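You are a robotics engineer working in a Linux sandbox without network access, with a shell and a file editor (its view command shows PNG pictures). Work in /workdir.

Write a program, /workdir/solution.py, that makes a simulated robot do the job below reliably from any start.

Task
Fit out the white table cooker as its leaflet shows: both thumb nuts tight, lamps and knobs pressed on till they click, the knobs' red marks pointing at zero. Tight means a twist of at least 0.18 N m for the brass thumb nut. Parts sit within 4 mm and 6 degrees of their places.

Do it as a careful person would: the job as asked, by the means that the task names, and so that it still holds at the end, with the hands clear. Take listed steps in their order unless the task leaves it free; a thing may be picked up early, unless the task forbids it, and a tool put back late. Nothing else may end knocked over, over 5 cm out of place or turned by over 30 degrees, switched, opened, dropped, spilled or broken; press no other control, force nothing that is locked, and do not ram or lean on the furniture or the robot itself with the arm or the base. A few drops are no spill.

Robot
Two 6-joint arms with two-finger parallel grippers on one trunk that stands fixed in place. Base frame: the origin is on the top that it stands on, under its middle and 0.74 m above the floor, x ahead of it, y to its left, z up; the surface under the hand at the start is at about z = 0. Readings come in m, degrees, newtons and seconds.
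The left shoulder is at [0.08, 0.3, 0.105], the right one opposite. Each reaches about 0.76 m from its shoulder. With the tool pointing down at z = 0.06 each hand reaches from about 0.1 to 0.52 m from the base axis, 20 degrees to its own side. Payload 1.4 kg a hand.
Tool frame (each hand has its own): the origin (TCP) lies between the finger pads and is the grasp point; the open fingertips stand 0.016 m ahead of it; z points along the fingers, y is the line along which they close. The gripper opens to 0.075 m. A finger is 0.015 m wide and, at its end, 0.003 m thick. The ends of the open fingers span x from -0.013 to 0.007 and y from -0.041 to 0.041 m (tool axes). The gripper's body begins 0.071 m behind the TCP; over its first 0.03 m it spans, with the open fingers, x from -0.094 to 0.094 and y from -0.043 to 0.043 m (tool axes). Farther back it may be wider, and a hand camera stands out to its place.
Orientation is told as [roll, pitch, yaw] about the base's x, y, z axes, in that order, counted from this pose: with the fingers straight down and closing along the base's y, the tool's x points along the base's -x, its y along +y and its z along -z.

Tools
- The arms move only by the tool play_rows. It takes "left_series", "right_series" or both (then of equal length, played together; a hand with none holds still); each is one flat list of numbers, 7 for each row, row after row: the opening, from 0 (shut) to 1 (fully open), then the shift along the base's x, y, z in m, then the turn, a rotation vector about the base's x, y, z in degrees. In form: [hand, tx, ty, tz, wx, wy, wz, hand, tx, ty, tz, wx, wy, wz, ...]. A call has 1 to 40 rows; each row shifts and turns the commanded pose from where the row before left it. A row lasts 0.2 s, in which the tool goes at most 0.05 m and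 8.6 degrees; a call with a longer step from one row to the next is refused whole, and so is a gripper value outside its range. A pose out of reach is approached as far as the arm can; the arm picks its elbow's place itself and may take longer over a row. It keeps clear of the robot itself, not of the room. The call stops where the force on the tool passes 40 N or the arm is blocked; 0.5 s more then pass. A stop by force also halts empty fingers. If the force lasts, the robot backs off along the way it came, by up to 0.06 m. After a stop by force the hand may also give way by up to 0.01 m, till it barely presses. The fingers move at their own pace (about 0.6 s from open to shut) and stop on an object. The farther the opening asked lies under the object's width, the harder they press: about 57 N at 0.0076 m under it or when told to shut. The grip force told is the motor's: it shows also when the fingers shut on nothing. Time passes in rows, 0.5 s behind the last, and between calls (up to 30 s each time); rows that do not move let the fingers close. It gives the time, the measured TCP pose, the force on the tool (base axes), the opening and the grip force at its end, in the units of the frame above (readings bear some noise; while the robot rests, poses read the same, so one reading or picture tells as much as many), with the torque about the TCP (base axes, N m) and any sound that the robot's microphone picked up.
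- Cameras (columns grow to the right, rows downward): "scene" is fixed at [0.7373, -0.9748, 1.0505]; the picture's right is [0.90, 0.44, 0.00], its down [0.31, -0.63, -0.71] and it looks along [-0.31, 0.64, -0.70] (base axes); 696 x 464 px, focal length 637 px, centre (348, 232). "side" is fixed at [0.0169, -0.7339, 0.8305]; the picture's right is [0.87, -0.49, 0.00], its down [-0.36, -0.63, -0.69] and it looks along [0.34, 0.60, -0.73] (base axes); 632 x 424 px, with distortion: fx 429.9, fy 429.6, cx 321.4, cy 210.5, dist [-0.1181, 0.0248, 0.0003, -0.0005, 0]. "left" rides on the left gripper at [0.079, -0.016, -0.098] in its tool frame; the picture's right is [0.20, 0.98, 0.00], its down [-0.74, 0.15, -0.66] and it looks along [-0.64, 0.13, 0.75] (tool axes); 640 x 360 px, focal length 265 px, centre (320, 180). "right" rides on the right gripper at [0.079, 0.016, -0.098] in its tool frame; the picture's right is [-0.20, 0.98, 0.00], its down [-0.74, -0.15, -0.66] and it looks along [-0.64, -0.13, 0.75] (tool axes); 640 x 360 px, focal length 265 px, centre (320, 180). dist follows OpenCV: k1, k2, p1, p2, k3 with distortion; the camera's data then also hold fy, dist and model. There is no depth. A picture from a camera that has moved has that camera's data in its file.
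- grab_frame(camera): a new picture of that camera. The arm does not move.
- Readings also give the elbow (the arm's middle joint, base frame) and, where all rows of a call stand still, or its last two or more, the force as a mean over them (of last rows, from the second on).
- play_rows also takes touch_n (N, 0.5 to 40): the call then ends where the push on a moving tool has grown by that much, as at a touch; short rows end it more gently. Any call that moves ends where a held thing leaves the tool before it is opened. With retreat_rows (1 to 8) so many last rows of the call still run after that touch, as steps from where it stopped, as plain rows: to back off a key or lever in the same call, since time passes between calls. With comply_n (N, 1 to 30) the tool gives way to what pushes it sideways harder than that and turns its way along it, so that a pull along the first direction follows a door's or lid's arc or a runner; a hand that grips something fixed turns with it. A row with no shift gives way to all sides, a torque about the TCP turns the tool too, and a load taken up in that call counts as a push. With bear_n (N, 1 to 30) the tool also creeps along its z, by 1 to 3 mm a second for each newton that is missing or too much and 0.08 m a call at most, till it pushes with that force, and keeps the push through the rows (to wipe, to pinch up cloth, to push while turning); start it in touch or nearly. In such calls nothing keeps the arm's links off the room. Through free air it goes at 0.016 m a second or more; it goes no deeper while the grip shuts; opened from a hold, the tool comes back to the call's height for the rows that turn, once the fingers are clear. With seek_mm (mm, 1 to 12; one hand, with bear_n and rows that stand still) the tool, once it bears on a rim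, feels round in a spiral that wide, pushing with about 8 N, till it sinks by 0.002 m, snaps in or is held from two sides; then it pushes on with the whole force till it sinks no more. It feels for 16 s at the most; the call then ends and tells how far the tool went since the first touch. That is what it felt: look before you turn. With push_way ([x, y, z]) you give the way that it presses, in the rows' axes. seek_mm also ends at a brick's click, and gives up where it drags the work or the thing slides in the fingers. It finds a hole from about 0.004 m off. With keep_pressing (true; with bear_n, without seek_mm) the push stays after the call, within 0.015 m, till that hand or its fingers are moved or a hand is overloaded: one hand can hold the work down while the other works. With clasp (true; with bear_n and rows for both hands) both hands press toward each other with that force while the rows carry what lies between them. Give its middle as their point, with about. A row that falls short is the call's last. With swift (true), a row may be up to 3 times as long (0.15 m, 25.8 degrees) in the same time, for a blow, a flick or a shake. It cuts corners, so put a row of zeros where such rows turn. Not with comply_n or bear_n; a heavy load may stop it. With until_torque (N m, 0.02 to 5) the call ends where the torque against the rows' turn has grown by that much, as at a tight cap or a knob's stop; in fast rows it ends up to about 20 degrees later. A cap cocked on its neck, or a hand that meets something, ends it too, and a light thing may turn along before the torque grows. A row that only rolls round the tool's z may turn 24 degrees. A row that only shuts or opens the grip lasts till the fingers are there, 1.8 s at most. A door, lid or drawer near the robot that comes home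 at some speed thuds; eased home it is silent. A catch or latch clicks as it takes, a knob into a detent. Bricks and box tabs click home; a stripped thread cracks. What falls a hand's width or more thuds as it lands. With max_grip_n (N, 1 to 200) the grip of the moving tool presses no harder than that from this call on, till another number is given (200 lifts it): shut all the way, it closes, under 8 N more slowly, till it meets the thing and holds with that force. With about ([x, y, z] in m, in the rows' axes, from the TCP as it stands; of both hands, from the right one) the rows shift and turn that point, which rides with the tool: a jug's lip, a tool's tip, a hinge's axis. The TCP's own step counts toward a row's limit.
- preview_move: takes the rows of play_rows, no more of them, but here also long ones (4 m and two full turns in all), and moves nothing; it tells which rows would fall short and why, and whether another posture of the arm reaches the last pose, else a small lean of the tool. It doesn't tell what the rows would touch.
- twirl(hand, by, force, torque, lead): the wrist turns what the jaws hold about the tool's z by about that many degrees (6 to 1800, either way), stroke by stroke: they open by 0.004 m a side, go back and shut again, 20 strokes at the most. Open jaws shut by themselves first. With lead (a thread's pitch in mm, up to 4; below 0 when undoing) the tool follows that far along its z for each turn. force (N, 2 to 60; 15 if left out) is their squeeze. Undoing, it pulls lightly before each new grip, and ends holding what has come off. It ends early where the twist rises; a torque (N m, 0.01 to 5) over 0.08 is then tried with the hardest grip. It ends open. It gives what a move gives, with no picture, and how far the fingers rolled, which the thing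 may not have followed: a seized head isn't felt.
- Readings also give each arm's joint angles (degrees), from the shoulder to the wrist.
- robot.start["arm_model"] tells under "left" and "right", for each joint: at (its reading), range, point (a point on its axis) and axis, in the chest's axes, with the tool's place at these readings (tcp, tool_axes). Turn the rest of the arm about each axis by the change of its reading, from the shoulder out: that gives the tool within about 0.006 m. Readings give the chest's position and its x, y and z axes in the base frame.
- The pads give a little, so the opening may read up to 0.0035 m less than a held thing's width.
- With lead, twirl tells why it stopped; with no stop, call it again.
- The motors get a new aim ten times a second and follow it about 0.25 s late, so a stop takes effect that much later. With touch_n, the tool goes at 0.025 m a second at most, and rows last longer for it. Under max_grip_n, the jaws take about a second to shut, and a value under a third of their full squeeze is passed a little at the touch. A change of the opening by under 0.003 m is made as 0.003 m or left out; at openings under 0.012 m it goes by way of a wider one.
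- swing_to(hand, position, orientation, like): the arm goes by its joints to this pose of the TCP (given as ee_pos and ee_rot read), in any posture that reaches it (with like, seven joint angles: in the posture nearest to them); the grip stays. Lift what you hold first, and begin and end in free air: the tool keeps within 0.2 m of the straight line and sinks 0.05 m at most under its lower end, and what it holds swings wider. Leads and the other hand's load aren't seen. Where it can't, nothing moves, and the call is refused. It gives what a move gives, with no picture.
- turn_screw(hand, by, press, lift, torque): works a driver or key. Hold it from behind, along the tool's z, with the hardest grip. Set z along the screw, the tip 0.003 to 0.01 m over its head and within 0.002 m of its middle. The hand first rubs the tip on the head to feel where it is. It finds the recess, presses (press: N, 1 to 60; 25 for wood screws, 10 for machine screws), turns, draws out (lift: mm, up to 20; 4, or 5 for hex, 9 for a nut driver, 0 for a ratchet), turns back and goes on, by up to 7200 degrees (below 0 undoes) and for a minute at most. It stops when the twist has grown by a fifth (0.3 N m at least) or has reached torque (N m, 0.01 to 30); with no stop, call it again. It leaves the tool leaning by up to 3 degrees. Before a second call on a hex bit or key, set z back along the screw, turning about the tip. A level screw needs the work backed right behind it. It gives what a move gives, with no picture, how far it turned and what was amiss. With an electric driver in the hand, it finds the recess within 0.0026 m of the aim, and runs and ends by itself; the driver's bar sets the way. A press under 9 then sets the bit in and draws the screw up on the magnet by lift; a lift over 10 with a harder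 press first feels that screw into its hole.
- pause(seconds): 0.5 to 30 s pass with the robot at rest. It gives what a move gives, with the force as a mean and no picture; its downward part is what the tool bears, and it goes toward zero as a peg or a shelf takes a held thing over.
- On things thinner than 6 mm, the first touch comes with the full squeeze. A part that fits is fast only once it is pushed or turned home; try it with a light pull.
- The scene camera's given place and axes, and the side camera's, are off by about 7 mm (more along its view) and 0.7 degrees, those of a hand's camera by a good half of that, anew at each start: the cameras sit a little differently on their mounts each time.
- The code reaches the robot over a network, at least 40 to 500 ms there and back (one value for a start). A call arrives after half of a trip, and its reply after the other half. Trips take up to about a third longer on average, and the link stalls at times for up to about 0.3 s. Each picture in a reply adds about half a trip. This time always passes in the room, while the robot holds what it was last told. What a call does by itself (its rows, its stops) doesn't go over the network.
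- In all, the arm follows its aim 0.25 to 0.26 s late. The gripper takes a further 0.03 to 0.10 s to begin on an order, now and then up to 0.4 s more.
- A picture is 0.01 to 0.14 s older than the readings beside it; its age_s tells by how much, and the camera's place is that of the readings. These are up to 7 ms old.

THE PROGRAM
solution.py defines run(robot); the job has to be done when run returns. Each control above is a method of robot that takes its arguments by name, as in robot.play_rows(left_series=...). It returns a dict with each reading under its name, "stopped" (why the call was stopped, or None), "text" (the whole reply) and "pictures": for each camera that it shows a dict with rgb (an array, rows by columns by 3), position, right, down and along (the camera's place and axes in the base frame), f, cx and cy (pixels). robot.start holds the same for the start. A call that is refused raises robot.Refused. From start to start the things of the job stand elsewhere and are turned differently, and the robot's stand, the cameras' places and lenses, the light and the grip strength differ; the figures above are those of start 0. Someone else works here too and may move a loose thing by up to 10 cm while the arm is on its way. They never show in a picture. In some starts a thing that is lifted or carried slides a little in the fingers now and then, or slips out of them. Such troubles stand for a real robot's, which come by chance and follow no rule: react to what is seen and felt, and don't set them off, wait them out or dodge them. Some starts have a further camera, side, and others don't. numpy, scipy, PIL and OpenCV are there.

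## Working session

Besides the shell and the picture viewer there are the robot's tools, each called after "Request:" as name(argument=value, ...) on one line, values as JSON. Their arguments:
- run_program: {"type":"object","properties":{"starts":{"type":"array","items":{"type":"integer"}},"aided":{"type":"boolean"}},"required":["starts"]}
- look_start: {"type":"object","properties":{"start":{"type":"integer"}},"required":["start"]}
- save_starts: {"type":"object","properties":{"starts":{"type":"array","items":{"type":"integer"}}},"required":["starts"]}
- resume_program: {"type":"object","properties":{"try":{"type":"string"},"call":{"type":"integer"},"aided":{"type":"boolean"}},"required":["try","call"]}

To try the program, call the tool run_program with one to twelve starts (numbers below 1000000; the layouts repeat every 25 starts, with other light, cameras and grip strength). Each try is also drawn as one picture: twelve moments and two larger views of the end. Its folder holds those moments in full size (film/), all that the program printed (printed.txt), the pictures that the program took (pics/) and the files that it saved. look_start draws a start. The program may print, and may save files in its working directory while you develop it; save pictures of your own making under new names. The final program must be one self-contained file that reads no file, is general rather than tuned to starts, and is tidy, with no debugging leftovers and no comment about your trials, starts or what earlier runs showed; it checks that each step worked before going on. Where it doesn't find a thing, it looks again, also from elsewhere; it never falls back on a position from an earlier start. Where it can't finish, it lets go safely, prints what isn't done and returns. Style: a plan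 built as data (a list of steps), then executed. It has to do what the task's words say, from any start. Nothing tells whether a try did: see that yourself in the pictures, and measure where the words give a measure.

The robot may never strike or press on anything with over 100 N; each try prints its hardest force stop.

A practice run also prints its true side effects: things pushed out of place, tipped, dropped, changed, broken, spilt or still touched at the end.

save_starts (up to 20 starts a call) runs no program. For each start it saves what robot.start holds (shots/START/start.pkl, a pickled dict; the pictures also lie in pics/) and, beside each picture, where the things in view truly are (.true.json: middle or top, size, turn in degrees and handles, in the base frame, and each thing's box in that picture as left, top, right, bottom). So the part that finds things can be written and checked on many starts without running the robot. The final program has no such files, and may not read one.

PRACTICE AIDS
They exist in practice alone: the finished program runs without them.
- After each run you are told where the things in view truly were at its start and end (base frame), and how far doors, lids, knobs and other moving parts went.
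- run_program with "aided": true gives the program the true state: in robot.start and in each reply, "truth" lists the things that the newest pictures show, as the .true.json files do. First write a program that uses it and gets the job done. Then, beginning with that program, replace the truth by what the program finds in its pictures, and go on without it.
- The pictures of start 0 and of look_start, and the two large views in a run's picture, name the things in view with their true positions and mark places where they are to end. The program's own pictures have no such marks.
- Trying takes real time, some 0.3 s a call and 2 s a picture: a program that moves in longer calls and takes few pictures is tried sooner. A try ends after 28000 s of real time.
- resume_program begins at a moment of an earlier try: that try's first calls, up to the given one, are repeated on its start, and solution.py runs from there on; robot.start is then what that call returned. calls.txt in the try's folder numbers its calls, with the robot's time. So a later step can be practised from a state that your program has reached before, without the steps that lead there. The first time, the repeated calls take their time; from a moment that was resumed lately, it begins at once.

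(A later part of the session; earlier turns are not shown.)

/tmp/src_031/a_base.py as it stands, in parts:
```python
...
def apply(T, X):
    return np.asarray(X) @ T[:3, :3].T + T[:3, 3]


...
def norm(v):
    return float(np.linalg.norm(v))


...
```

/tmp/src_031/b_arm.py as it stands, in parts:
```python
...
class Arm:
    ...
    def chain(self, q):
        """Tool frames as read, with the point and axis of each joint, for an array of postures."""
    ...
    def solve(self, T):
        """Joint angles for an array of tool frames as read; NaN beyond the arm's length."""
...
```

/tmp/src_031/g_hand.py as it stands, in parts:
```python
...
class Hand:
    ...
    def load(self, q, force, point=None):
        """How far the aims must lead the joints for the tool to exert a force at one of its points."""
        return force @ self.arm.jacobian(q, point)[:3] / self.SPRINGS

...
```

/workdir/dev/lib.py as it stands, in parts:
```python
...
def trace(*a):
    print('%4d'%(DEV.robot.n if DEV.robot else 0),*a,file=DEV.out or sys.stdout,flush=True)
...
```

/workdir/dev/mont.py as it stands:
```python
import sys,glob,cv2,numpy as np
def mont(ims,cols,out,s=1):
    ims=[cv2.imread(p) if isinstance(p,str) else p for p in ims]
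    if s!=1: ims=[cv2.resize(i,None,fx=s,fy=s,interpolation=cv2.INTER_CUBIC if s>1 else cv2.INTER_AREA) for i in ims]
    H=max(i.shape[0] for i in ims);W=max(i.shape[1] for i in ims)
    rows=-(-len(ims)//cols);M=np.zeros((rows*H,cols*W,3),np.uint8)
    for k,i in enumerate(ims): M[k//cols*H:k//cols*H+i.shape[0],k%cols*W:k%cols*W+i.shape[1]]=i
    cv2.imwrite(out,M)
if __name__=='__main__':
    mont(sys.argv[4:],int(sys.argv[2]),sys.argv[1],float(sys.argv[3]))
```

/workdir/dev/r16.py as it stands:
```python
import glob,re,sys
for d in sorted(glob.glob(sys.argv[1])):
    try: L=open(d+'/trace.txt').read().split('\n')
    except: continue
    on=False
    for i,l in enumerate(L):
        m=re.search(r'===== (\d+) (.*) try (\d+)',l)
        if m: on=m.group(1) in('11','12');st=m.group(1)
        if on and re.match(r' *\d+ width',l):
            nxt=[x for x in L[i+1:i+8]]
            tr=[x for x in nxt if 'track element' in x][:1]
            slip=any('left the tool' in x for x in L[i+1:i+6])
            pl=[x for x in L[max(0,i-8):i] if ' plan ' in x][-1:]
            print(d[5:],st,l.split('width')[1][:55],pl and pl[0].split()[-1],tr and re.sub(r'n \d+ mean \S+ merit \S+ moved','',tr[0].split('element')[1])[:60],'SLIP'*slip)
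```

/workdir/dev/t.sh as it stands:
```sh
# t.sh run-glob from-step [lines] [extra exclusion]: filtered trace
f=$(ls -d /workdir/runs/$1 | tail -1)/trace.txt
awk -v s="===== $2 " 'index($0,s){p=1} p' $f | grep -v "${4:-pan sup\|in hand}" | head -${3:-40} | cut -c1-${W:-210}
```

```bash
cd /workdir && export OMP_NUM_THREADS=1 && cat > dev/r28.py <<'EOF'
from lib import *
bad,ok=pickle.load(open('/tmp/reach.pkl','rb'))
def feats(e):
    s=1 if e[2]=='left' else -1;arm=Arm([.06,.3*s,.105],np.eye(4));T=e[3];q=arm.solve(T);_,P,_=arm.chain(q)
    X=apply(T,BODY_POINTS[:,:3]);a,b=P[1],P[2]
    t=((X-a)@(b-a)/((b-a)@(b-a))).clip(0,1);up=np.linalg.norm(X-a-t[:,None]*(b-a),axis=1).min()
    low=X[X[:,2]<.16];base=np.linalg.norm(low[:,:2]-arm.shoulder[:2],axis=1).min() if len(low) else 1
    return up,base,norm((P[4]-arm.shoulder)[:2]),q/DEG
for e in bad:
    if 'body' in e[4]: f=feats(e);print('BAD',e[0],e[1],np.array(f[:3]),f[3].round())
near=[e for e in ok if e[5][3]>120];F=[feats(e) for e in near];print(len(near))
for j in (0,1):
    seen=set()
    for k in np.argsort([f[j] for f in F]):
        key=(near[k][0],near[k][1]//12)
        if key in seen: continue
        seen.add(key);print(j,near[k][0],near[k][1],np.array(F[k][:3]),F[k][3].round(),near[k][3][:3,3])
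        if len(seen)>11: break
EOF
python3 dev/r28.py
```

```text
BAD 032_start165 142 [0.075 0.091 0.169] [-106.   -5.   52.  -16.   34.  -44.]
BAD 032_start165 145 [0.075 0.091 0.17 ] [-106.   -4.   52.  -16.   34.  -44.]
BAD 032_start165 148 [0.076 0.091 0.17 ] [-107.   -4.   52.  -16.   34.  -44.]
BAD 032_start165 149 [0.075 0.091 0.17 ] [-107.   -4.   52.  -17.   34.  -44.]
BAD 032_start165 181 [0.054 0.068 0.115] [ -83.  -36.   55.  -19.   -3. -105.]
1889
0 030_start3 628 [0.036 0.105 0.165] [  5. -23.  37. -10. -15.   1.] [ 0.173 -0.333  0.114]
0 030_start3 732 [0.037 0.105 0.165] [  5. -23.  37. -10. -14.   0.] [ 0.173 -0.331  0.115]
0 030_start3 838 [0.037 0.105 0.163] [  6. -24.  37. -10. -15.   0.] [ 0.174 -0.331  0.117]
0 030_start3 940 [0.037 0.106 0.165] [  6. -23.  37. -10. -15.   0.] [ 0.174 -0.331  0.115]
0 025_start129 56 [0.038 0.094 0.157] [ -3. -24.  35.  -6.   8.   3.] [0.158 0.316 0.124]
0 025_start129 346 [0.038 0.054 0.196] [-24. -13.  46. -32.  -3. -10.] [ 0.196 -0.36   0.039]
0 024_start112 56 [0.041 0.102 0.175] [-18. -19.  33.  -6.   4.  19.] [0.163 0.265 0.12 ]
0 028_start132 58 [0.041 0.099 0.162] [-18. -23.  33.  -5.   3.  17.] [0.16  0.262 0.128]
0 028_start138 56 [0.044 0.109 0.178] [-16. -19.  32.  -6.   6.  18.] [0.172 0.274 0.123]
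0 032_start164 56 [0.045 0.109 0.178] [-16. -19.  32.  -6.   5.  16.] [0.171 0.27  0.125]
0 028_start135 57 [0.045 0.1   0.172] [-23. -20.  33.  -5.   5.  23.] [0.157 0.255 0.122]
0 024_start116 56 [0.046 0.11  0.181] [-17. -18.  31.  -6.   4.  18.] [0.171 0.264 0.124]
1 025_start129 347 [0.044 0.051 0.192] [-24. -16.  41. -24.  -3.  -9.] [ 0.193 -0.36   0.07 ]
1 028_start138 11 [0.058 0.057 0.107] [ 13. -53.  53. -46.  21. -21.] [ 0.224 -0.185  0.139]
1 024_start113 11 [0.061 0.058 0.105] [ 14. -54.  53. -46.  20. -23.] [ 0.223 -0.183  0.142]
1 024_start113 54 [0.052 0.058 0.117] [ 86. -32.  49.  -6. -27.  85.] [0.181 0.383 0.119]
1 030_start8 139 [0.051 0.062 0.188] [  9. -21.  43. -31.  -3. -13.] [ 0.23  -0.27   0.072]
1 025_start126 483 [0.054 0.063 0.206] [-25. -13.  39. -24.   2.  -6.] [ 0.206 -0.356  0.07 ]
1 025_start122 13 [0.064 0.066 0.13 ] [ 12. -46.  52. -48.  24. -20.] [ 0.235 -0.18   0.133]
1 032_start165 172 [0.064 0.068 0.095] [ -64.  -44.   51.  -14.  -18. -101.] [ 0.104 -0.417  0.084]
1 025_start126 479 [0.057 0.068 0.211] [-25. -11.  38. -24.   1.  -5.] [ 0.207 -0.36   0.069]
1 032_start167 54 [0.061 0.069 0.13 ] [ 78. -31.  48. -12. -29.  98.] [0.202 0.396 0.116]
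1 025_start123 13 [0.068 0.07  0.127] [ 16. -47.  52. -48.  20. -24.] [ 0.232 -0.174  0.13 ]
1 024_start117 570 [0.063 0.073 0.189] [-39. -16.  46. -30.   1.  32.] [0.166 0.188 0.047]
```

```bash
cd /workdir && export OMP_NUM_THREADS=1 && python3 dev/r16.py 'runs/032_start*' | cut -c1-200; W=170 sh dev/t.sh 032_start160 11 60 'pan sup\|marks' | head -70;  W=170 sh dev/t.sh 032_start162 11 22 'pan sup\|marks'
```

```text
032_start159 11  12.9 of 14.0 force 56 [-0.6 -0.0 -0.7 | 0.1 0.1 0.1] 0  sup 0.64/0.42  [0.0 -0.2 -0.1 | -0.2 -0.2 -0.0] #104 
032_start159 12  12.9 of 14.0 force 56 [-0.4 1.0 -0.7 | -0.1 0.1 0.2] 0  sup 0.72/0.73  [0.1 -0.3 0.2 | -0.2 0.1 0.2] #109 
032_start160 11  13.0 of 14.0 force 60 [1.0 1.3 -0.5 | -0.0 0.1 0.1] 0  sup 0.70/0.32  [-0.2 0.3 0.5 | -0.4 0.2 -0.1] #120 SLIP
032_start160 11  14.7 of 14.0 force 60 [1.1 -0.6 -0.5 | 0.0 0.1 0.4] 0  sup 0.64/0.62  [-0.0 0.2 -0.3 | 0.5 -0.3 0.2] #128 
032_start160 11  13.0 of 14.0 force 60 [-1.0 -0.1 -0.1 | 0.2 0.4 -0.3] 3  sup 0.66/0.65  [-0.1 0.3 -0.2 | -0.0 0.7 -0.2] #140 
032_start160 12  13.0 of 14.0 force 60 [-1.3 2.2 -1.0 | 0.5 0.4 0.2] 0  sup 0.68/0.61  [0.4 0.9 -0.6 | 0.1 -0.0 1.4] #145 
032_start161 11  13.0 of 14.0 force 52 [-0.3 0.2 0.6 | 0.0 0.0 -0.3] 0  sup 0.67/0.30  [0.1 0.3 0.6 | -0.4 -0.2 0.0] #105 
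032_start161 12  13.1 of 14.0 force 52 [-0.2 0.5 -0.1 | -0.2 -0.1 0.3] 0  sup 0.41/0.24  [0.3 -0.8 0.1 | -1.2 -0.8 -0.5] #110 
032_start162 11  12.9 of 14.0 force 58 [0.3 0.1 -1.3 | -0.2 0.2 -0.3] 0  sup 0.13/0.18  [-2.5 19.0 -6.5 | 9.9 -2.2 -10.4] #121 
032_start162 11  12.9 of 14.0 force 58 [-0.7 0.6 -1.5 | 0.3 0.1 0.3] 0  sup 0.64/0.47  [0.1 0.1 -0.2 | -0.2 -0.4 -0.3] #131 
032_start162 12  12.9 of 14.0 force 58 [-0.6 0.9 0.9 | -0.1 0.1 0.6] 0  sup 0.64/0.30  [0.1 0.0 -0.5 | -0.1 0.1 0.3] #136 
032_start163 11  12.9 of 14.0 force 54 [1.1 1.4 -1.8 | -0.3 0.1 -0.1] 0  sup 0.61/0.32  [0.1 -0.5 0.3 | -0.6 -0.1 0.0] #99 
032_start163 12  12.9 of 14.0 force 54 [0.4 1.0 -1.0 | -0.0 0.1 -0.2] 0  sup 0.59/0.59  [0.8 -2.0 -0.2 | -0.6 0.1 2.5] #104 
032_start164 11  13.0 of 14.0 force 57 [0.2 0.3 -0.6 | -0.1 0.0 0.3] 0  sup 0.71/0.67  [0.1 -0.1 -0.1 | -0.3 -0.2 0.0] #130 
032_start164 12  13.0 of 14.0 force 57 [-0.0 1.7 -0.7 | 0.1 0.2 -0.1] 0  sup 0.66/0.30  [0.6 -0.8 -0.2 | -0.2 0.0 2.2] #135 
032_start165 11  12.9 of 14.0 force 52 [0.1 -0.2 -1.8 | -0.1 -0.1 -0.4] 0  sup 0.69/0.44  [0.2 -1.2 -0.3 | -0.4 -0.1 0.5] #113 
032_start165 12  12.9 of 14.0 force 52 [-1.4 -1.2 0.6 | 0.1 -0.0 0.4] 0  sup 0.60/0.49  [1.2 -0.8 -0.8 | -0.3 -0.4 1.4] #118 
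032_start167 11  13.0 of 14.0 force 51 [-0.6 -1.1 -0.7 | -0.0 0.0 0.2] 0  sup 0.64/0.29  [0.3 -0.8 0.7 | -0.6 -0.2 0.0] #125 
032_start167 12  13.0 of 14.0 force 51 [-1.5 -0.1 -2.0 | -0.3 0.3 0.3] 0  sup 0.63/0.29  [0.6 -0.6 0.1 | -0.5 0.1 2.0] #130 
032_start168 11  12.9 of 14.0 force 57 [1.1 -0.1 -0.3 | 0.1 -0.0 -0.5] 0  sup 0.67/0.55  [0.4 -1.6 -0.1 | -0.4 -0.0 0.8] #102 
032_start168 12  12.9 of 14.0 force 57 [-0.5 -0.1 -0.7 | -0.2 0.0 0.2] 0  sup 0.63/0.46  [0.5 -2.0 -0.1 | -0.5 0.4 2.1] #116 
 492 ===== 11 fit right element try 1 t 812 real 1473
 492 plan element ['1.50 right', '-9.00 left'] tilt 0
 495 track element sup 0.71/0.71 n 352 mean 5.0 merit 1.19 moved [1.1 -0.2 0.1 | -0.2 0.2 -0.3] #119
 496 grip off [0.8 2.3 -0.2 | -0.4 0.2 -0.1]
 497 width 13.0 of 14.0 force 60 [1.0 1.3 -0.5 | -0.0 0.1 0.1]
 499 track element sup 0.70/0.32 n 291 mean 4.6 merit 1.15 moved [-0.2 0.3 0.5 | -0.4 0.2 -0.1] #120
 499 in hand 1 [0.3 -0.1 -0.5 | 0.2 -0.3 0.1]
 499 goal quality 1.5
 500 TROUBLE the right arm was stopped: stopped in row 6 (right hand): the held thing left the tool; the commanded pose is now the measured one 
 500 ===== 11 fit right element try 2 t 829 real 1490
 514 rescan [ 0.366 -0.205] missing [] ['#121', '#122', '#123', '#124', '#125', '#126']
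 514 plan element ['1.50 right', '-9.00 left'] tilt 0
 516 track element sup 0.63/0.69 n 219 mean 5.2 merit 1.12 moved [0.1 -0.2 0.2 | 0.1 -0.4 13.7] #127
 517 grip off [0.9 -0.6 -1.3 | -0.1 0.1 0.4]
 518 width 14.7 of 14.0 force 60 [1.1 -0.6 -0.5 | 0.0 0.1 0.4]
 520 track element sup 0.64/0.62 n 168 mean 4.3 merit 1.07 moved [-0.0 0.2 -0.3 | 0.5 -0.3 0.2] #128
 520 in hand 1 [-0.1 0.2 0.3 | -0.1 -0.6 -0.2]
 520 goal quality 1.5
 522 track element sup 0.59/0.36 n 172 mean 2.7 merit 0.86 moved [-0.2 0.2 -0.3 | 0.5 0.3 -0.2] #129
 522 in hand 1 [-0.2 0.2 0.3 | -0.2 -0.5 0.2]
 526 dab 0 hover [0.6 4.9 7. ] aim [0. 0.] landed [-2.  -1.1 -6.4] [-1.8  0.6  0.3] [-0.1, 0.6, -2.7]
 528 track element sup 0.59/0.57 n 164 mean 2.5 merit 0.83 moved [-0.1 -0.3 0.4 | 0.1 0.4 0.2] #130
 528 in hand 1 [0.3 0.2 -0.4 | -0.4 -0.2 -0.2]
 528 seen [-1.0 -1.6 5.5 | -0.4 -0.4 0.6] high 6.3 early 0 
 530 dab 1 hover [1.7 0.2 7.3] aim [0.25 0.25] landed [-1.3 -0.2 -4.7] [-0.4  1.   0.3] [-0.2, -0.6, -2.6]
 532 track element sup 0.59/0.49 n 167 mean 2.4 merit 0.82 moved [-0.3 -0.3 0.6 | 0.1 0.7 -0.0] #131
 532 in hand 1 [0.3 0.3 -0.6 | -0.7 -0.2 0.0]
 532 seen [-1.0 -1.6 4.9 | -0.0 0.2 -0.3] high 5.3 early 0 IN
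 535 track element sup 0.40/0.48 n 242 mean 2.9 merit 0.67 moved [-3.3 -2.3 0.0 | -0.0 0.5 8.3] #132
 535 CHECK right element [-3.3 -2.3 0.0 | -0.0 0.5 8.3]
 541 track element sup 0.43/0.40 n 242 mean 2.0 merit 0.56 moved [-4.8 -1.0 0.0 | -0.3 0.2 -1.6] #133
 541 CHECK right element [-4.8 -1.0 0.0 | -0.3 0.2 -1.6]
 541 track element sup 0.44/0.43 n 331 mean 1.5 merit 0.54 moved [0.8 -1.9 0.0 | -0.6 0.1 -2.0] #134
 541 CHECK right element [0.8 -1.9 0.0 | -0.6 0.1 -2.0]
 541 track element sup 0.43/0.35 n 323 mean 2.4 merit 0.66 moved [-0.6 -0.3 -0.1 | -0.3 0.2 0.2] #135
 541 CHECK right element [-0.6 -0.3 -0.1 | -0.3 0.2 0.2]
 547 inspect element (np.float64(0.65), '[0.3 -1.2 -2.4 | -1.3 2.4 52.0]', array([-0.052, -0.003,  0.999])) ['#136', '#137', '#138']
 547 TROUBLE the right element does not sit in its place 
 547 ===== 11 fit right element try 3 t 902 real 1618
 547 plan element ['1.50 right', '1.48 left'] tilt 3
 549 track element sup 0.75/0.69 n 236 mean 2.2 merit 0.96 moved [1.1 0.3 -0.0 | 0.1 -0.1 -0.2] #139
 550 grip off [-1.5 1.3 0.2 | -0.2 0.2 -0.2]
 551 width 13.0 of 14.0 force 60 [-1.0 -0.1 -0.1 | 0.2 0.4 -0.3]
 553 track element sup 0.66/0.65 n 169 mean 2.6 merit 0.91 moved [-0.1 0.3 -0.2 | -0.0 0.7 -0.2] #140
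 553 in hand 1 [-0.2 -0.2 0.2 | -0.3 -0.6 0.1]
 553 goal quality 1.5
 555 track element sup 0.67/0.62 n 168 mean 2.8 merit 0.94 moved [0.2 0.2 -0.2 | 0.5 0.4 0.2] #141
 555 in hand 1 [-0.2 -0.2 0.2 | -0.3 -0.5 -0.2]
 558 dab 0 hover [0.5 1.1 7.7] aim [0. 0.] landed [-1.5 -1.3 -4.2] [-0.6  0.6 -0. ] [-1.5, -0.5, -1.5]
 560 track element sup 0.68/0.52 n 160 mean 2.7 merit 0.94 moved [0.2 0.2 -0.1 | 0.4 0.5 0.2] #142
 560 in hand 1 [-0.2 -0.2 0.1 | -0.4 -0.5 -0.2]
 560 seen [-0.6 -0.2 0.4 | 0.5 -0.3 0.2] high 1.3 early 0 IN
 563 track element sup 0.79/0.70 n 266 mean 2.6 merit 1.04 moved [-1.0 -0.8 -0.1 | 0.1 0.3 0.3] #143
 563 CHECK right element [-1.0 -0.8 -0.1 | 0.1 0.3 0.3]
 563 ===== 12 fit left element try 1 t 921 real 1663
 563 plan element ['-9.00 right', '1.50 left'] tilt 0
 566 track element sup 0.75/0.75 n 219 mean 5.6 merit 1.29 moved [1.1 -0.5 0.2 | -0.4 -0.2 -0.5] #144
 567 grip off [-1.7 2.3 -0.7 | 0.5 0.1 0.3]
 568 width 13.0 of 14.0 force 60 [-1.3 2.2 -1.0 | 0.5 0.4 0.2]
 570 track element sup 0.68/0.61 n 146 mean 5.1 merit 1.14 moved [0.4 0.9 -0.6 | 0.1 -0.0 1.4] #145
 481 ===== 11 fit right element try 1 t 1062 real 1954
 481 plan element ['1.50 right', '-9.00 left'] tilt 0
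 484 track element sup 0.71/0.62 n 336 mean 5.2 merit 1.21 moved [1.1 -0.5 -0.2 | -0.1 -0.2 -0.1] #120
 485 grip off [0.1 -0.2 -1.2 | -0.1 0.1 -0.2]
 486 width 12.9 of 14.0 force 58 [0.3 0.1 -1.3 | -0.2 0.2 -0.3]
 488 track element sup 0.13/0.18 n 195 mean 4.3 merit 0.43 moved [-2.5 19.0 -6.5 | 9.9 -2.2 -10.4] #121
 488 track element sup 0.14/0.14 n 219 mean 4.1 merit 0.38 moved [-1.8 17.8 -12.3 | 11.3 -2.3 -7.6] #122
 488 track element sup 0.14/0.42 n 321 mean 5.5 merit 0.64 moved [1.9 -2.5 -34.8 | -0.8 -2.1 5.9] #123
 488 in hand 6 [-3.2 1.9 34.8 | -1.9 -1.2 -5.9]
 488 goal quality 1.37
 488 stopover [np.float64(1.0), np.float64(3.0)] [ 0.228 -0.333  0.007]
 489 TROUBLE the right arm was stopped: stopped in row 1 (right hand): the held thing left the tool; the commanded pose is now the measured one 
 489 ===== 11 fit right element try 2 t 1079 real 1977
 504 rescan [ 0.305 -0.323] missing [] ['#124', '#125', '#126', '#127', '#128', '#129']
 504 plan element ['1.50 right', '-9.00 left'] tilt 0
 506 track element sup 0.72/0.67 n 334 mean 5.3 merit 1.25 moved [0.3 -0.1 0.0 | -0.1 0.0 -0.3] #130
 507 grip off [-0.9 1.4 -1.5 | 0.0 0.0 0.3]
 508 width 12.9 of 14.0 force 58 [-0.7 0.6 -1.5 | 0.3 0.1 0.3]
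 510 track element sup 0.64/0.47 n 242 mean 4.7 merit 1.11 moved [0.1 0.1 -0.2 | -0.2 -0.4 -0.3] #131
 510 in hand 1 [0.1 0.1 0.2 | -0.4 -0.3 0.3]
 510 goal quality 1.5
 512 track element sup 0.62/0.44 n 250 mean 2.9 merit 0.91 moved [-0.1 0.2 -0.5 | -0.2 -0.3 -0.3] #132
```

```bash
cd /workdir && for d in runs/032_start*; do python3 - $d <<'EOF'
import sys,re
d=sys.argv[1];o=[];cur=None
for l in open(d+'/trace.txt'):
    if '=====' in l:
        if cur is not None: o.append(cur)
        cur=None
        if 'run down' in l: cur='R'+l.split('run down ')[1][0]+':'
        if 'tighten' in l: cur='T:'
    elif cur is not None:
        if ' stroke ' in l: cur+='s'
        if 'STOP' in l: cur+='['+('tq' if 'torque' in l else 'LEFT' if 'left the' in l else '?')+l.split('stroke ')[1].split()[0]+' '+l.split('left ')[1].split()[0]+']'
        if ' twist ' in l: cur+='t'
        if 'TROUBLE' in l: cur+='!'+l.split('TROUBLE')[1].strip()[:20]
if o: print(d[5:],' '.join(o))
EOF
done; for d in runs/032_start*; do echo -n "$d "; awk '/=====/{if(n)printf "%s:%d ",s,n; s=$3; n=0} / dab /{n++} END{print ""}' $d/trace.txt; done
```

```text
032_start159 Rr:ssssssssss[tq76 0.71]s[LEFT96 0.44] T:tttttt Rl:sss[tq222 4.74]sssssss[tq151 0.51] T:ttttttt
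032_start160 Rr:ssssssssss[tq63 0.75]s[tq26 0.68] T:tttt Rl:sss[tq224 4.74]sssssss[tq60 0.77] T:ttttttttt
032_start161 Rr:ssssssssss[tq22 0.73] T:tttttttttt Rl:ssssssssss[tq122 0.57] T:ttttt
032_start162 Rr:ssssssssss[tq94 0.66] T:ttttttttt Rl:ssssssssss[tq121 0.58] T:ttttttt
032_start163 Rr:ssssssssss[tq145 0.53] T:tttttttttttt Rl:sssssssss[tq231 0.79]s[tq23 0.73] T:ttttttttttt
032_start164 Rr:ssssssssss[tq51 0.79] T:ttttttttt Rl:ssssssssss[tq46 0.79] T:ttttttt
032_start165 Rr:ssssssssss[tq104 0.62] T:ttttt Rl:sssssssss[tq211 0.96]s[tq109 0.66] T:ttttttt
032_start167 Rr:ss[tq225 5.37]ssssssss[tq136 0.55] T:ttttttttt Rl:ssssssssss[tq153 0.47] T:ttttttttttttt
032_start168 Rr:ssssssssss[tq144 0.51] T:ttttttttttt Rl:ssssssssss[tq130 0.56] T:ttttttt
runs/032_start159 0:1 1:1 2:1 3:1 4:1 5:1 6:9 7:17 8:2 9:5 11:1 12:1 14:1 15:1 18:7 21:4 23:2 25:11 28:1 28:1 
runs/032_start160 0:1 1:1 2:7 3:1 4:1 5:1 6:2 7:1 8:32 8:2 9:8 11:2 11:1 12:1 14:1 15:1 18:2 21:1 23:1 25:2 28:1 
runs/032_start161 0:1 1:1 2:1 3:1 4:1 5:1 6:10 7:2 8:13 9:3 11:1 12:1 14:1 15:1 18:2 21:2 23:1 25:1 28:2 
runs/032_start162 0:1 1:1 2:1 3:2 4:1 5:1 6:8 7:8 8:6 9:32 9:1 11:1 12:3 14:1 15:1 18:2 21:1 23:1 25:15 28:1 
runs/032_start163 0:1 1:1 2:1 3:1 4:1 5:1 6:15 7:3 8:14 9:13 11:1 12:2 14:4 15:2 18:1 21:1 23:1 25:1 28:10 
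runs/032_start164 0:1 1:1 2:1 3:1 4:1 5:1 6:2 7:7 8:11 9:32 9:5 11:1 12:4 14:1 15:1 18:2 21:1 23:1 25:15 28:2 
runs/032_start165 0:1 1:1 2:1 3:1 4:1 5:1 6:2 7:4 8:2 9:6 11:1 12:7 14:1 15:7 18:5 21:3 23:1 25:5 28:1 
runs/032_start166 0:1 1:1 2:1 3:1 4:1 
runs/032_start167 0:3 1:1 2:1 3:4 4:2 5:2 6:32 7:5 8:12 9:5 11:1 12:7 14:1 15:2 18:8 21:1 23:8 25:3 28:1 
runs/032_start168 0:1 1:1 2:1 3:1 4:1 5:1 6:5 7:2 8:1 9:23 11:10 12:1 14:1 15:1 18:2 21:3 23:1 25:2 28:1 
```

```bash
cd /workdir; ls; wc -l src/*; cat dev/cfg.json; cat src/f_world.py
```

```text
dev
pics
runs
shots
solution.py
src
start0
v
vz.py
    96 src/a_base.py
   149 src/b_arm.py
   184 src/c_shape.py
   224 src/d_models.py
   191 src/e_vision.py
   374 src/f_world.py
   346 src/g_hand.py
   126 src/h_survey.py
   232 src/i_plan.py
   154 src/j_job.py
   471 src/k_job.py
  2547 total
{"cap":4200}


# ------------------------------------------------------------------------------------------------
# What is known of the bench
# ------------------------------------------------------------------------------------------------

class Thing:
    def __init__(self, kind, pose):
        self.kind, self.pose = kind, pose
        self.slot, self.sure, self.failed_grasps = None, False, []

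    @property
    def middle(self):
        return apply(self.pose, self.kind.shape.middle)

    def cast(self, eye, rays):
        return self.kind.shape.cast(apply(inv(self.pose), eye), rays @ self.pose[:3, :3])[:2]

    def met_by(self, eye, rays):
        """Indices of the rays that come near it."""
        to = self.middle - eye
        inside = to @ to - self.kind.shape.reach ** 2
        return np.arange(len(rays)) if inside < 0 else np.flatnonzero(rays @ to > math.sqrt(inside))


def cast_at(things, eye, rays):
    """Distance and paint of what each ray meets among these things."""
    depth, paint = np.full(len(rays), FAR), np.full(len(rays), PAINT["room"])
    for thing in things:
        k = thing.met_by(eye, rays)
        if len(k):
            distance, colour = thing.cast(eye, rays[k])
            nearer = distance < depth[k]
            depth[k[nearer]], paint[k[nearer]] = distance[nearer], colour[nearer]
    return depth, paint


def among(things):
    """The surroundings, as Fit takes them."""
    return lambda view, rays: cast_at(things, view.eye, rays)


class Terrain:
    """Heights of things on a grid of millimetres, plain and with margins."""

    CORNER, CELLS = np.array([-0.1, -0.72]), np.array([760, 1440])

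    def __init__(self, things):
        self.top = np.full(self.CELLS, -0.3, np.float32)
        solids = [(apply(thing.pose, np.vstack([s.low, s.high])), min if s.hollow else max)
                  for thing in things for s in thing.kind.shape.solids]
        for corners, level in sorted(solids, key=lambda solid: solid[0][:, 2].max()):
            outline = cv2.convexHull(np.round((corners[:, 1::-1] - self.CORNER[::-1]) / MM * 8).astype(np.int32))
            cv2.fillConvexPoly(self.top, outline, float(level(corners[:, 2])), cv2.LINE_8, 3)
        self.near = cv2.dilate(self.top, np.ones((3, 3), np.uint8))
        self.wide = cv2.dilate(self.near, disc(4))
        self.cruise = np.maximum(self.wide, 40 * MM)
        self.under = cv2.erode(self.top, np.ones((9, 9), np.uint8))
        self.firm = np.maximum(cv2.dilate(self.under, np.ones((9, 9), np.uint8)), 0)

    def cell(self, X):
        at = np.nan_to_num((X[..., :2] - self.CORNER) / MM + 0.5).astype(int).clip(0, self.CELLS - 1)
        return at[..., 0], at[..., 1]

    def height(self, X):
        return self.top[self.cell(X)]

    def ground(self, X):
        """Height of what would bear a thing there: pegs and thin walls do not count."""
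        return self.firm[self.cell(X)]

    def float_of(self, kind, poses):
        """How far a thing would drop from each of these poses. Pegs and thin walls bear only a large thing."""
        points, layer = (kind.skin[0], self.wide) if kind.mass else (kind.feet, self.firm)
        X = points @ np.swapaxes(poses[:, :3, :3], 1, 2) + poses[:, None, :3, 3]
        return (X[..., 2] - layer[self.cell(X)]).min(1)


def grid(centre, half, step, z=0.0):
    """Points over a rectangle, as an array of rows and columns."""
    axes = [np.linspace(c - h, c + h, int(2 * h / step) + 1) for c, h in zip(centre, half)]
    return np.stack(np.meshgrid(*axes, [z], indexing="ij"), -1)[:, :, 0]


def disc(radius):
    return cv2.getStructuringElement(cv2.MORPH_ELLIPSE, (2 * radius + 1,) * 2)


class Scene:
    """A view, and what the known things would show in it."""

    STEP = 3

    def __init__(self, view, things):
        self.view = view
        tone = ((tones(view.image * view.arm.white) - TONE_LOW) / TONE_STEP).astype(int).clip(0, TONE_COUNT - 1)
        self.tone = np.ravel_multi_index(np.moveaxis(tone, -1, 0), TONE_COUNT).astype(np.int32)
        light = np.log(view.image.mean(-1, dtype=np.float32) + 12)
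        ripple = cv2.morphologyEx(light, cv2.MORPH_CLOSE, disc(2)) - cv2.morphologyEx(light, cv2.MORPH_OPEN, disc(2))
        self.rough = cv2.GaussianBlur(ripple, (0, 0), 1.5) > 0.048
        columns, rows = (np.arange(self.STEP // 2, n + self.STEP // 2, self.STEP) for n in view.size)
        self.rays = view.rays(np.stack(np.meshgrid(columns, rows), -1).astype(float)).reshape(-1, 3)
        self.grid = len(rows), len(columns)
        self.depth, self.paint = cast_at(things, view.eye, self.rays)

    def add(self, thing):
        depth, paint = cast_at([thing], self.view.eye, self.rays)
        nearer = depth < self.depth + 2 * MM
        self.depth[nearer], self.paint[nearer] = depth[nearer], paint[nearer]

    def look_up(self, X, paints, plain=None):
        """For points: whether they would show, and how much better paints there explain the picture.

        They are held against the known things, or else against plain paints. A spring must also look ribbed.
        """
        view = self.view
        uv = np.round(view.project(X)).astype(int)
        u, v = uv[..., 0].clip(0, view.size[0] - 1), uv[..., 1].clip(0, view.size[1] - 1)
        cell = v // self.STEP * self.grid[1] + u // self.STEP
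        sight = X - view.eye
        shown = (u == uv[..., 0]) & (v == uv[..., 1]) & ~view.blocked[v, u]
        shown &= np.einsum("...c,...c", sight, sight) < (self.depth[cell] + 4 * MM) ** 2
        tone, known = self.tone[v, u], self.paint[cell]
        without = LIKELY[known, tone] if plain is None else LIKELY[plain[:, None, None], tone].max(0) - 2
        ribs = np.where(self.rough[v, u], 3 * (known == PAINT["floor"]), -12).astype(np.float32)
        return shown, LIKELY[paints, tone] + ribs * (paints == PAINT["spring"]) - without


def evidence(kind, poses, scenes, marks=False):
    """For an array of poses: how much better the thing, or its marks, explain the pictures; and its area in them."""
    points, normals, paints, areas = kind.marks if marks else kind.skin
    R = np.swapaxes(poses[:, :3, :3], 1, 2)
    X, N = points @ R + poses[:, None, :3, 3], normals @ R
    gain, area = np.zeros(len(poses)), np.zeros(len(poses))
    for scene in scenes:
        shown, better = scene.look_up(X, paints, kind.plain if marks else None)
        facing = np.einsum("pnc,pc->pn", N, unit(scene.view.eye - X.mean(1))).clip(0) * areas * shown
        gain += np.sum(facing * better.clip(-6, 6), 1)
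        area += facing.sum(1)
    return gain, area


def best_views(views, point, count, reach=0.0):
    """The views that show a point most closely."""
    shown = [v for v in views if (point - v.eye) @ v.frame[:3, 2] > 0.03 and norm(point - v.eye) < 0.4
             and (v.shows(v.project(point), 8) or reach > 0.05 and v.inside(v.project(point), -100))]
    return sorted(shown, key=lambda v: norm(point - v.eye))[:count]


def guess_pose(kind, up, centre, radius, scenes, terrain, rng, yaw=math.pi, lift=0.0, uneven=False):
    """The likeliest resting pose near a place, on the terrain or at a given height, by ever closer random tries."""
    count = int(np.clip((1 if kind.spins and abs(up[2]) > 0.99 else 3) * 250 * radius / kind.shape.reach, 150, 1500))
    rolls = kind.is_round and not kind.spins and abs(up[2]) < 0.9
    limits = np.array([radius, radius, yaw, math.pi * rolls, 0, 0, 0])
    tries = np.r_[centre[:2], np.zeros(5)] + rng.uniform(-1, 1, (count, 7)) * limits
    spread = limits * [0.25, 0.25, 0.1, 0.1, 0, 0, 0]
    if uneven and lift:
        spread[4:] = 2 * DEG, 2 * DEG, 6 * MM
    elif uneven:
        steepest = min(14 * DEG, 0.015 / kind.shape.reach)
        spread[4:6] = 0.6 * steepest
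        tries[:, 4:6] = rng.normal(0, steepest, (count, 2))
    for round_ in range(7 if uneven else 4):
        poses = kind.resting(up, tries[:, 2], tries[:, 3])
        middle = poses[:, :3, :3] @ kind.shape.middle + poses[:, :3, 3]
        poses[:, :3, :3] = about_axis(0, tries[:, 4]) @ about_axis(1, tries[:, 5]) @ poses[:, :3, :3]
        middle += np.c_[tries[:, :2], tries[:, 6] + (lift or terrain.ground(tries))]
        poses[:, :3, 3] = middle - poses[:, :3, :3] @ kind.shape.middle
        if uneven and not lift:
            poses[:, 2, 3] -= terrain.float_of(kind, poses) + 0.5 * MM
        gain = evidence(kind, poses, scenes)[0]
        order = np.argsort(-gain)[:max(12 >> round_, 3)]
        kept = tries[order]
        noise = rng.normal(size=(70, 7)) * spread * (0.75 if uneven else 0.5) ** round_
        tries = np.vstack([kept, np.resize(kept, (70, 7)) + noise])
    return gain[order[0]], poses[order[0]]


def firm_in(anchor, T, shift_sd, turn_sd):
    """Information matrix that holds T within these deviations, as measured at and along another frame."""
    lever = np.eye(6)
    lever[:3, 3:] = np.cross(np.eye(3), anchor[:3, 3] - T[:3, 3]).T
    lever = np.kron(np.eye(2), anchor[:3, :3].T) @ lever
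    return lever.T @ stiffness(shift_sd, turn_sd) @ lever


def firm_at(kind, T, shift_sd, turn_sd):
    return firm_in(shift(*apply(T, kind.shape.middle)), T, shift_sd, turn_sd)


def laid_down(kind, T, terrain):
    """The resting pose next to T, how far T is turned and lifted from it, and whether the ground there is even."""
    up = T[2, :3]
    ups = [S[:3, :3] @ u for S in kind.same for u in kind.ups]
    if kind.is_round:
        ups = [np.r_[unit(up[:2] + 1e-9) * norm(u[:2]), u[2]] for u in ups]
    rest = max(ups, key=lambda u: u @ up)
    middle = apply(T, kind.shape.middle)
    R = swing(T[:3, :3] @ rest, EZ) @ T[:3, :3]
    level = frame(R, middle - R @ kind.shape.middle)
    corners = apply(level, kind.shape.corners)
    drop = corners[:, 2].min() - terrain.ground(middle)
    even = np.ptp(terrain.near[terrain.cell(corners)].clip(0)) < MM
    return shift(z=-drop) @ level, angle_between(rest, up), drop, even


def pin_down(kind, T, scenes, things, terrain):
    """Fits a thing's edges freely, and again at rest if it turns out to be so. Also tells how plausible that is."""
    around, views = among(things), [scene.view for scene in scenes]
    firmness = firm_at(kind, T, [4 * MM, 4 * MM, 2.5 * MM], [6 * DEG, 6 * DEG, 10 * DEG])
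    fit = Fit(kind.shape, T, views, firmness, (8, 5, 3) if kind.shape.reach > 0.05 else (4, 3, 2), around)
    if len(kind.alike):
        poses = fit.pose @ kind.alike
        T = poses[evidence(kind, poses, scenes, marks=True)[0].argmax()]
        firmness = firm_at(kind, T, [4 * MM, 4 * MM, 2.5 * MM], [6 * DEG, 6 * DEG, 10 * DEG])
        fit = Fit(kind.shape, T, views, firmness, (5, 3, 2) if kind.shape.reach > 0.05 else (3, 2, 2), around)
    level, tilt, drop, even = laid_down(kind, fit.pose, terrain)
    if kind is not PANEL and (even or tilt < 14 * DEG) and abs(drop) < 4 * MM:
        firmness = firm_at(kind, level, [3 * MM, 3 * MM, 0.15 * MM], [0.1 * DEG, 0.1 * DEG, 8 * DEG])
        at_rest = Fit(kind.shape, level, views, firmness, (3, 2), around)
        if at_rest.support > fit.support - (0.2 if even else 0.1):
            return at_rest, 1.0
    corners = apply(fit.pose, kind.shape.corners)
    sunk = (terrain.under[terrain.cell(corners)] - corners[:, 2]).max()
    afloat = (corners[:, 2] - terrain.wide[terrain.cell(corners)]).min() * (kind is not PANEL)
    return fit, (0.8 if even else 0.95) / (1 + (max(sunk - MM, afloat - MM, 0) / (4 * MM)) ** 2)


def borne_out(kind, fit, scenes):
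    """How much a fitted thing explains of the pictures; 0 if they do not bear it out."""
    gain, area = (value[0] for value in evidence(kind, fit.pose[None], scenes))
    if TRACE > 1: print("   try", kind.name, (apply(fit.pose, kind.shape.middle) / MM).round(), fit.pose[2, :3].round(2), "gain %.0f mean %.2f support %.2f count %.0f" % (gain * 1e6, gain / (area + 1e-9), fit.support, fit.count))
    least = 0.2 if kind is SPRING and gain > 3 * area else 0.35
    return gain * (0.6 + fit.support) if fit.support > least and gain > 0.8 * area and fit.count > 20 else 0.0


def marks_belie(kind, T, scene):
    """Whether a thing's marks plainly show that it is turned otherwise than its outline lets it seem."""
    if not len(kind.alike):
        return False
    gain, area = evidence(kind, T @ np.vstack([np.eye(4)[None], kind.alike]), [scene], marks=True)
    if TRACE: trace("marks", kind.name, "own %.0f/%.0f best %.0f/%.0f" % (gain[0] * 1e6, area[0] * 1e6, gain.max() * 1e6, area[gain.argmax()] * 1e6))
    return gain.max() > 3 * area[gain.argmax()] and gain[0] < min(0, gain.max() - (8 * MM) ** 2)


def mark_angle(view, T):
    """By how much the red mark on a knob's top is turned from where frame T has it; None if it does not show."""
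    angle = 0.0
    for _ in range(3):
        spots = grid((-9 * MM, 0), (5 * MM, 4.5 * MM), 0.3 * MM, KNOB.height)
        uv = view.project(apply(T @ turn(EZ, angle), spots))
        redness = view.colours(uv) @ [1, -0.5, -0.5]
        redness = (redness - np.median(redness) - 0.3 * np.ptp(redness, axis=1, keepdims=True)).clip(0)
        clear = view.shows(uv).all(1) & (redness.max(1) > 12)
        if clear.mean() < 0.7:
            return None
        middles = np.sum(redness * spots[..., 1], 1)[clear] / redness.sum(1)[clear]
        angle += math.atan(np.polyfit(spots[clear, 0, 0], middles, 1)[0])
    return angle


def track(kind, T, firmness, scene, things, expected=False):
    """Follows a thing in one picture from where it is believed to be; None if it is not there.

    A thing that is expected there need not stand out in colour, so long as its edges show.
    """
    rng = np.random.default_rng(0)
    root = np.linalg.cholesky(np.linalg.inv(firmness))
    tries = rng.normal(0, 1.5, (300, 6))
    for round_ in range(4):
        steps = tries @ root.T
        poses = np.tile(T, (len(tries), 1, 1))
        poses[:, :3, :3] = Rotation.from_rotvec(steps[:, 3:]).as_matrix() @ T[:3, :3]
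        poses[:, :3, 3] += steps[:, :3]
        gain = sum(evidence(kind, poses, [scene], marks)[0] for marks in {False, kind is KNOB})
        order = np.argsort(np.sum(tries ** 2, 1) / 2 - gain / (4 * MM) ** 2)[:6]
        noise = rng.normal(0, 0.6 ** (round_ + 1), (90, 6))
        tries = np.vstack([tries[order], np.resize(tries[order], (90, 6)) + noise])
    reaches = (8, 5, 3, 2) if kind.shape.reach > 0.05 else (4, 3, 2)
    fits = [Fit(kind.shape, start, [scene.view], firmness, reaches, among(things), T) for start in (T, poses[order[0]])]
    for fit in fits:
        gain, area = evidence(kind, fit.pose[None], [scene])
        fit.likeness, step = gain[0] / (area[0] + 1e-9), gap(fit.pose, T)
        fit.merit = fit.support + 0.1 * fit.likeness - 0.01 * step @ firmness @ step
    fit = max(fits, key=lambda fit: fit.merit)
    if TRACE: trace("track", kind.name, "sup %.2f/%.2f n %.0f mean %.1f merit %.2f" % (fits[0].support, fits[1].support, fit.count, fit.likeness, fit.merit), "moved", mmdeg(gap(fit.pose, T)), show(scene.view, [Thing(kind, fit.pose)]))
    outlined = fit.support > 0.7 and fit.count > 40 or expected and fit.support > 0.45 and fit.likeness > -1
    return fit if outlined or fit.support > 0.25 and fit.likeness > 0.2 else None


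def identify(kinds, spot, scenes, things, terrain, rng, believed=None):
    """The thing of one of these kinds that the pictures show at a spot, or None."""
    guesses = []
    for kind in kinds:
        near = [scenes[view] for view in best_views(scenes, spot, 4, kind.shape.reach)]
        reach = kind.shape.reach
        step = reach > 0.05 or np.ptp(terrain.ground(grid(spot[:2], (reach, reach), reach / 4))) > 3 * MM
        for up, uneven in itertools.product(kind.ups, {False, step}):
            lift = 24 * MM * (kind is PANEL and not uneven)
            guesses.append((*guess_pose(kind, up, spot, 0.75 * reach, near, terrain, rng, math.pi, lift, uneven), kind))
    guesses.sort(key=lambda guess: -guess[0])
    if believed is not None:
        guesses.insert(0, (max(guesses[0][0], 1e-9), believed, kinds[0]))
    best, best_merit = None, 0.0
    for gain, T, kind in guesses[:6]:
        if gain <= 0 or gain < 0.6 * guesses[0][0]:
            break
        count = 8 if kind.shape.reach > 0.05 else 5
        close = [scenes[view] for view in best_views(scenes, apply(T, kind.shape.middle), count, kind.shape.reach)]
        fit, plausible = pin_down(kind, T, close, things, terrain)
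        near = [scenes[view] for view in best_views(scenes, spot, 4, kind.shape.reach)]
        merit = plausible * borne_out(kind, fit, near)
        if merit > best_merit:
            best, best_merit = Thing(kind, fit.pose), merit
            if TRACE: best.support = fit.support; best.mean = np.divide(*evidence(kind, fit.pose[None], close))[0]
    return best


def strangeness(paints, spots, scenes):
    """For each paint and spot: how much better that paint there explains the pictures than the known things do."""
    total, count = np.zeros((len(paints),) + spots.shape[:-1]), np.zeros(spots.shape[:-1])
    for scene in scenes:
        framed = scene.view.inside(scene.view.project(spots), 0)
        shown, better = scene.look_up(spots[framed], paints[:, None])
        weight = 0.05 * shown / np.sum((spots[framed] - scene.view.eye) ** 2, -1)
        total[:, framed] += weight * better.clip(-4, 4)
        count[framed] += weight
    return total / (count + 0.7)


def search(wanted, views, things, centre, half):
    """Finds things of the wanted kinds where the pictures show something that is not yet explained."""
    rng = np.random.default_rng(len(views))
    terrain = Terrain(things)
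    scenes = {view: Scene(view, things) for view in views}
    wanted, things, found = list(wanted), list(things), []
    floor = grid(centre, half, 3 * MM)
    on_bench = np.abs(ndimage.maximum_filter(terrain.height(floor), 3)) < 0.08
    on_bench &= (floor[..., 0] > 0.115) & (np.abs(floor[..., 1]) < 0.65)
    floor[..., 2] = terrain.ground(floor)
    spots = np.stack([floor + [0, 0, 7 * MM], floor + [0, 0, 21 * MM]])
    for big in (True, False):
        tried, misses, by_paint = ~on_bench, 0, None
        while misses < (4 if big else 12):
            kinds = [kind for kind in dict.fromkeys(wanted) if (kind.shape.reach > 0.05) == big]
            if not kinds:
                break
            if by_paint is None:
                paints = np.unique(np.concatenate([kind.skin[2] for kind in kinds]))
                by_paint = strangeness(paints, spots, scenes.values())
            strange = by_paint.max(0)
            strength = ndimage.uniform_filter(strange, (1, 15, 15) if big else (1, 3, 3))
            wide, close = (ndimage.uniform_filter(strange.clip(0), (1, n, n), mode="nearest") for n in (31, 19))
            sprawl = (1.6 * wide - 0.6 * close) * (not big)
            peak = np.unravel_index(np.argmax((strength - 2 * sprawl) * ~tried), strength.shape)
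            if strength[peak] < 0.5 or tried[peak[1:]]:
                break
            window = ndimage.uniform_filter(by_paint[:, peak[0]], (1, 3, 3))[(slice(None), *peak[1:])]
            likely = [kind for kind in kinds if window[np.isin(paints, kind.skin[2])].max() > 0.4 * strength[peak]]
            thing = identify(likely, spots[peak], scenes, things, terrain, rng)
            distance = np.linalg.norm(floor - floor[peak[1:]], axis=-1)
            tried |= distance < (40 if big else 9) * MM
            if TRACE > 1: print("peak", (spots[peak] / MM).round(), round(strength[peak], 1), thing and thing.kind.name)
            if thing:
                wanted.remove(thing.kind)
                things.append(thing)
                found.append(thing)
                by_paint = None
                for scene in scenes.values():
                    scene.add(thing)
            else:
                misses += 1
                tried |= distance < 12 * MM * sprawl[peak]
    return found
```

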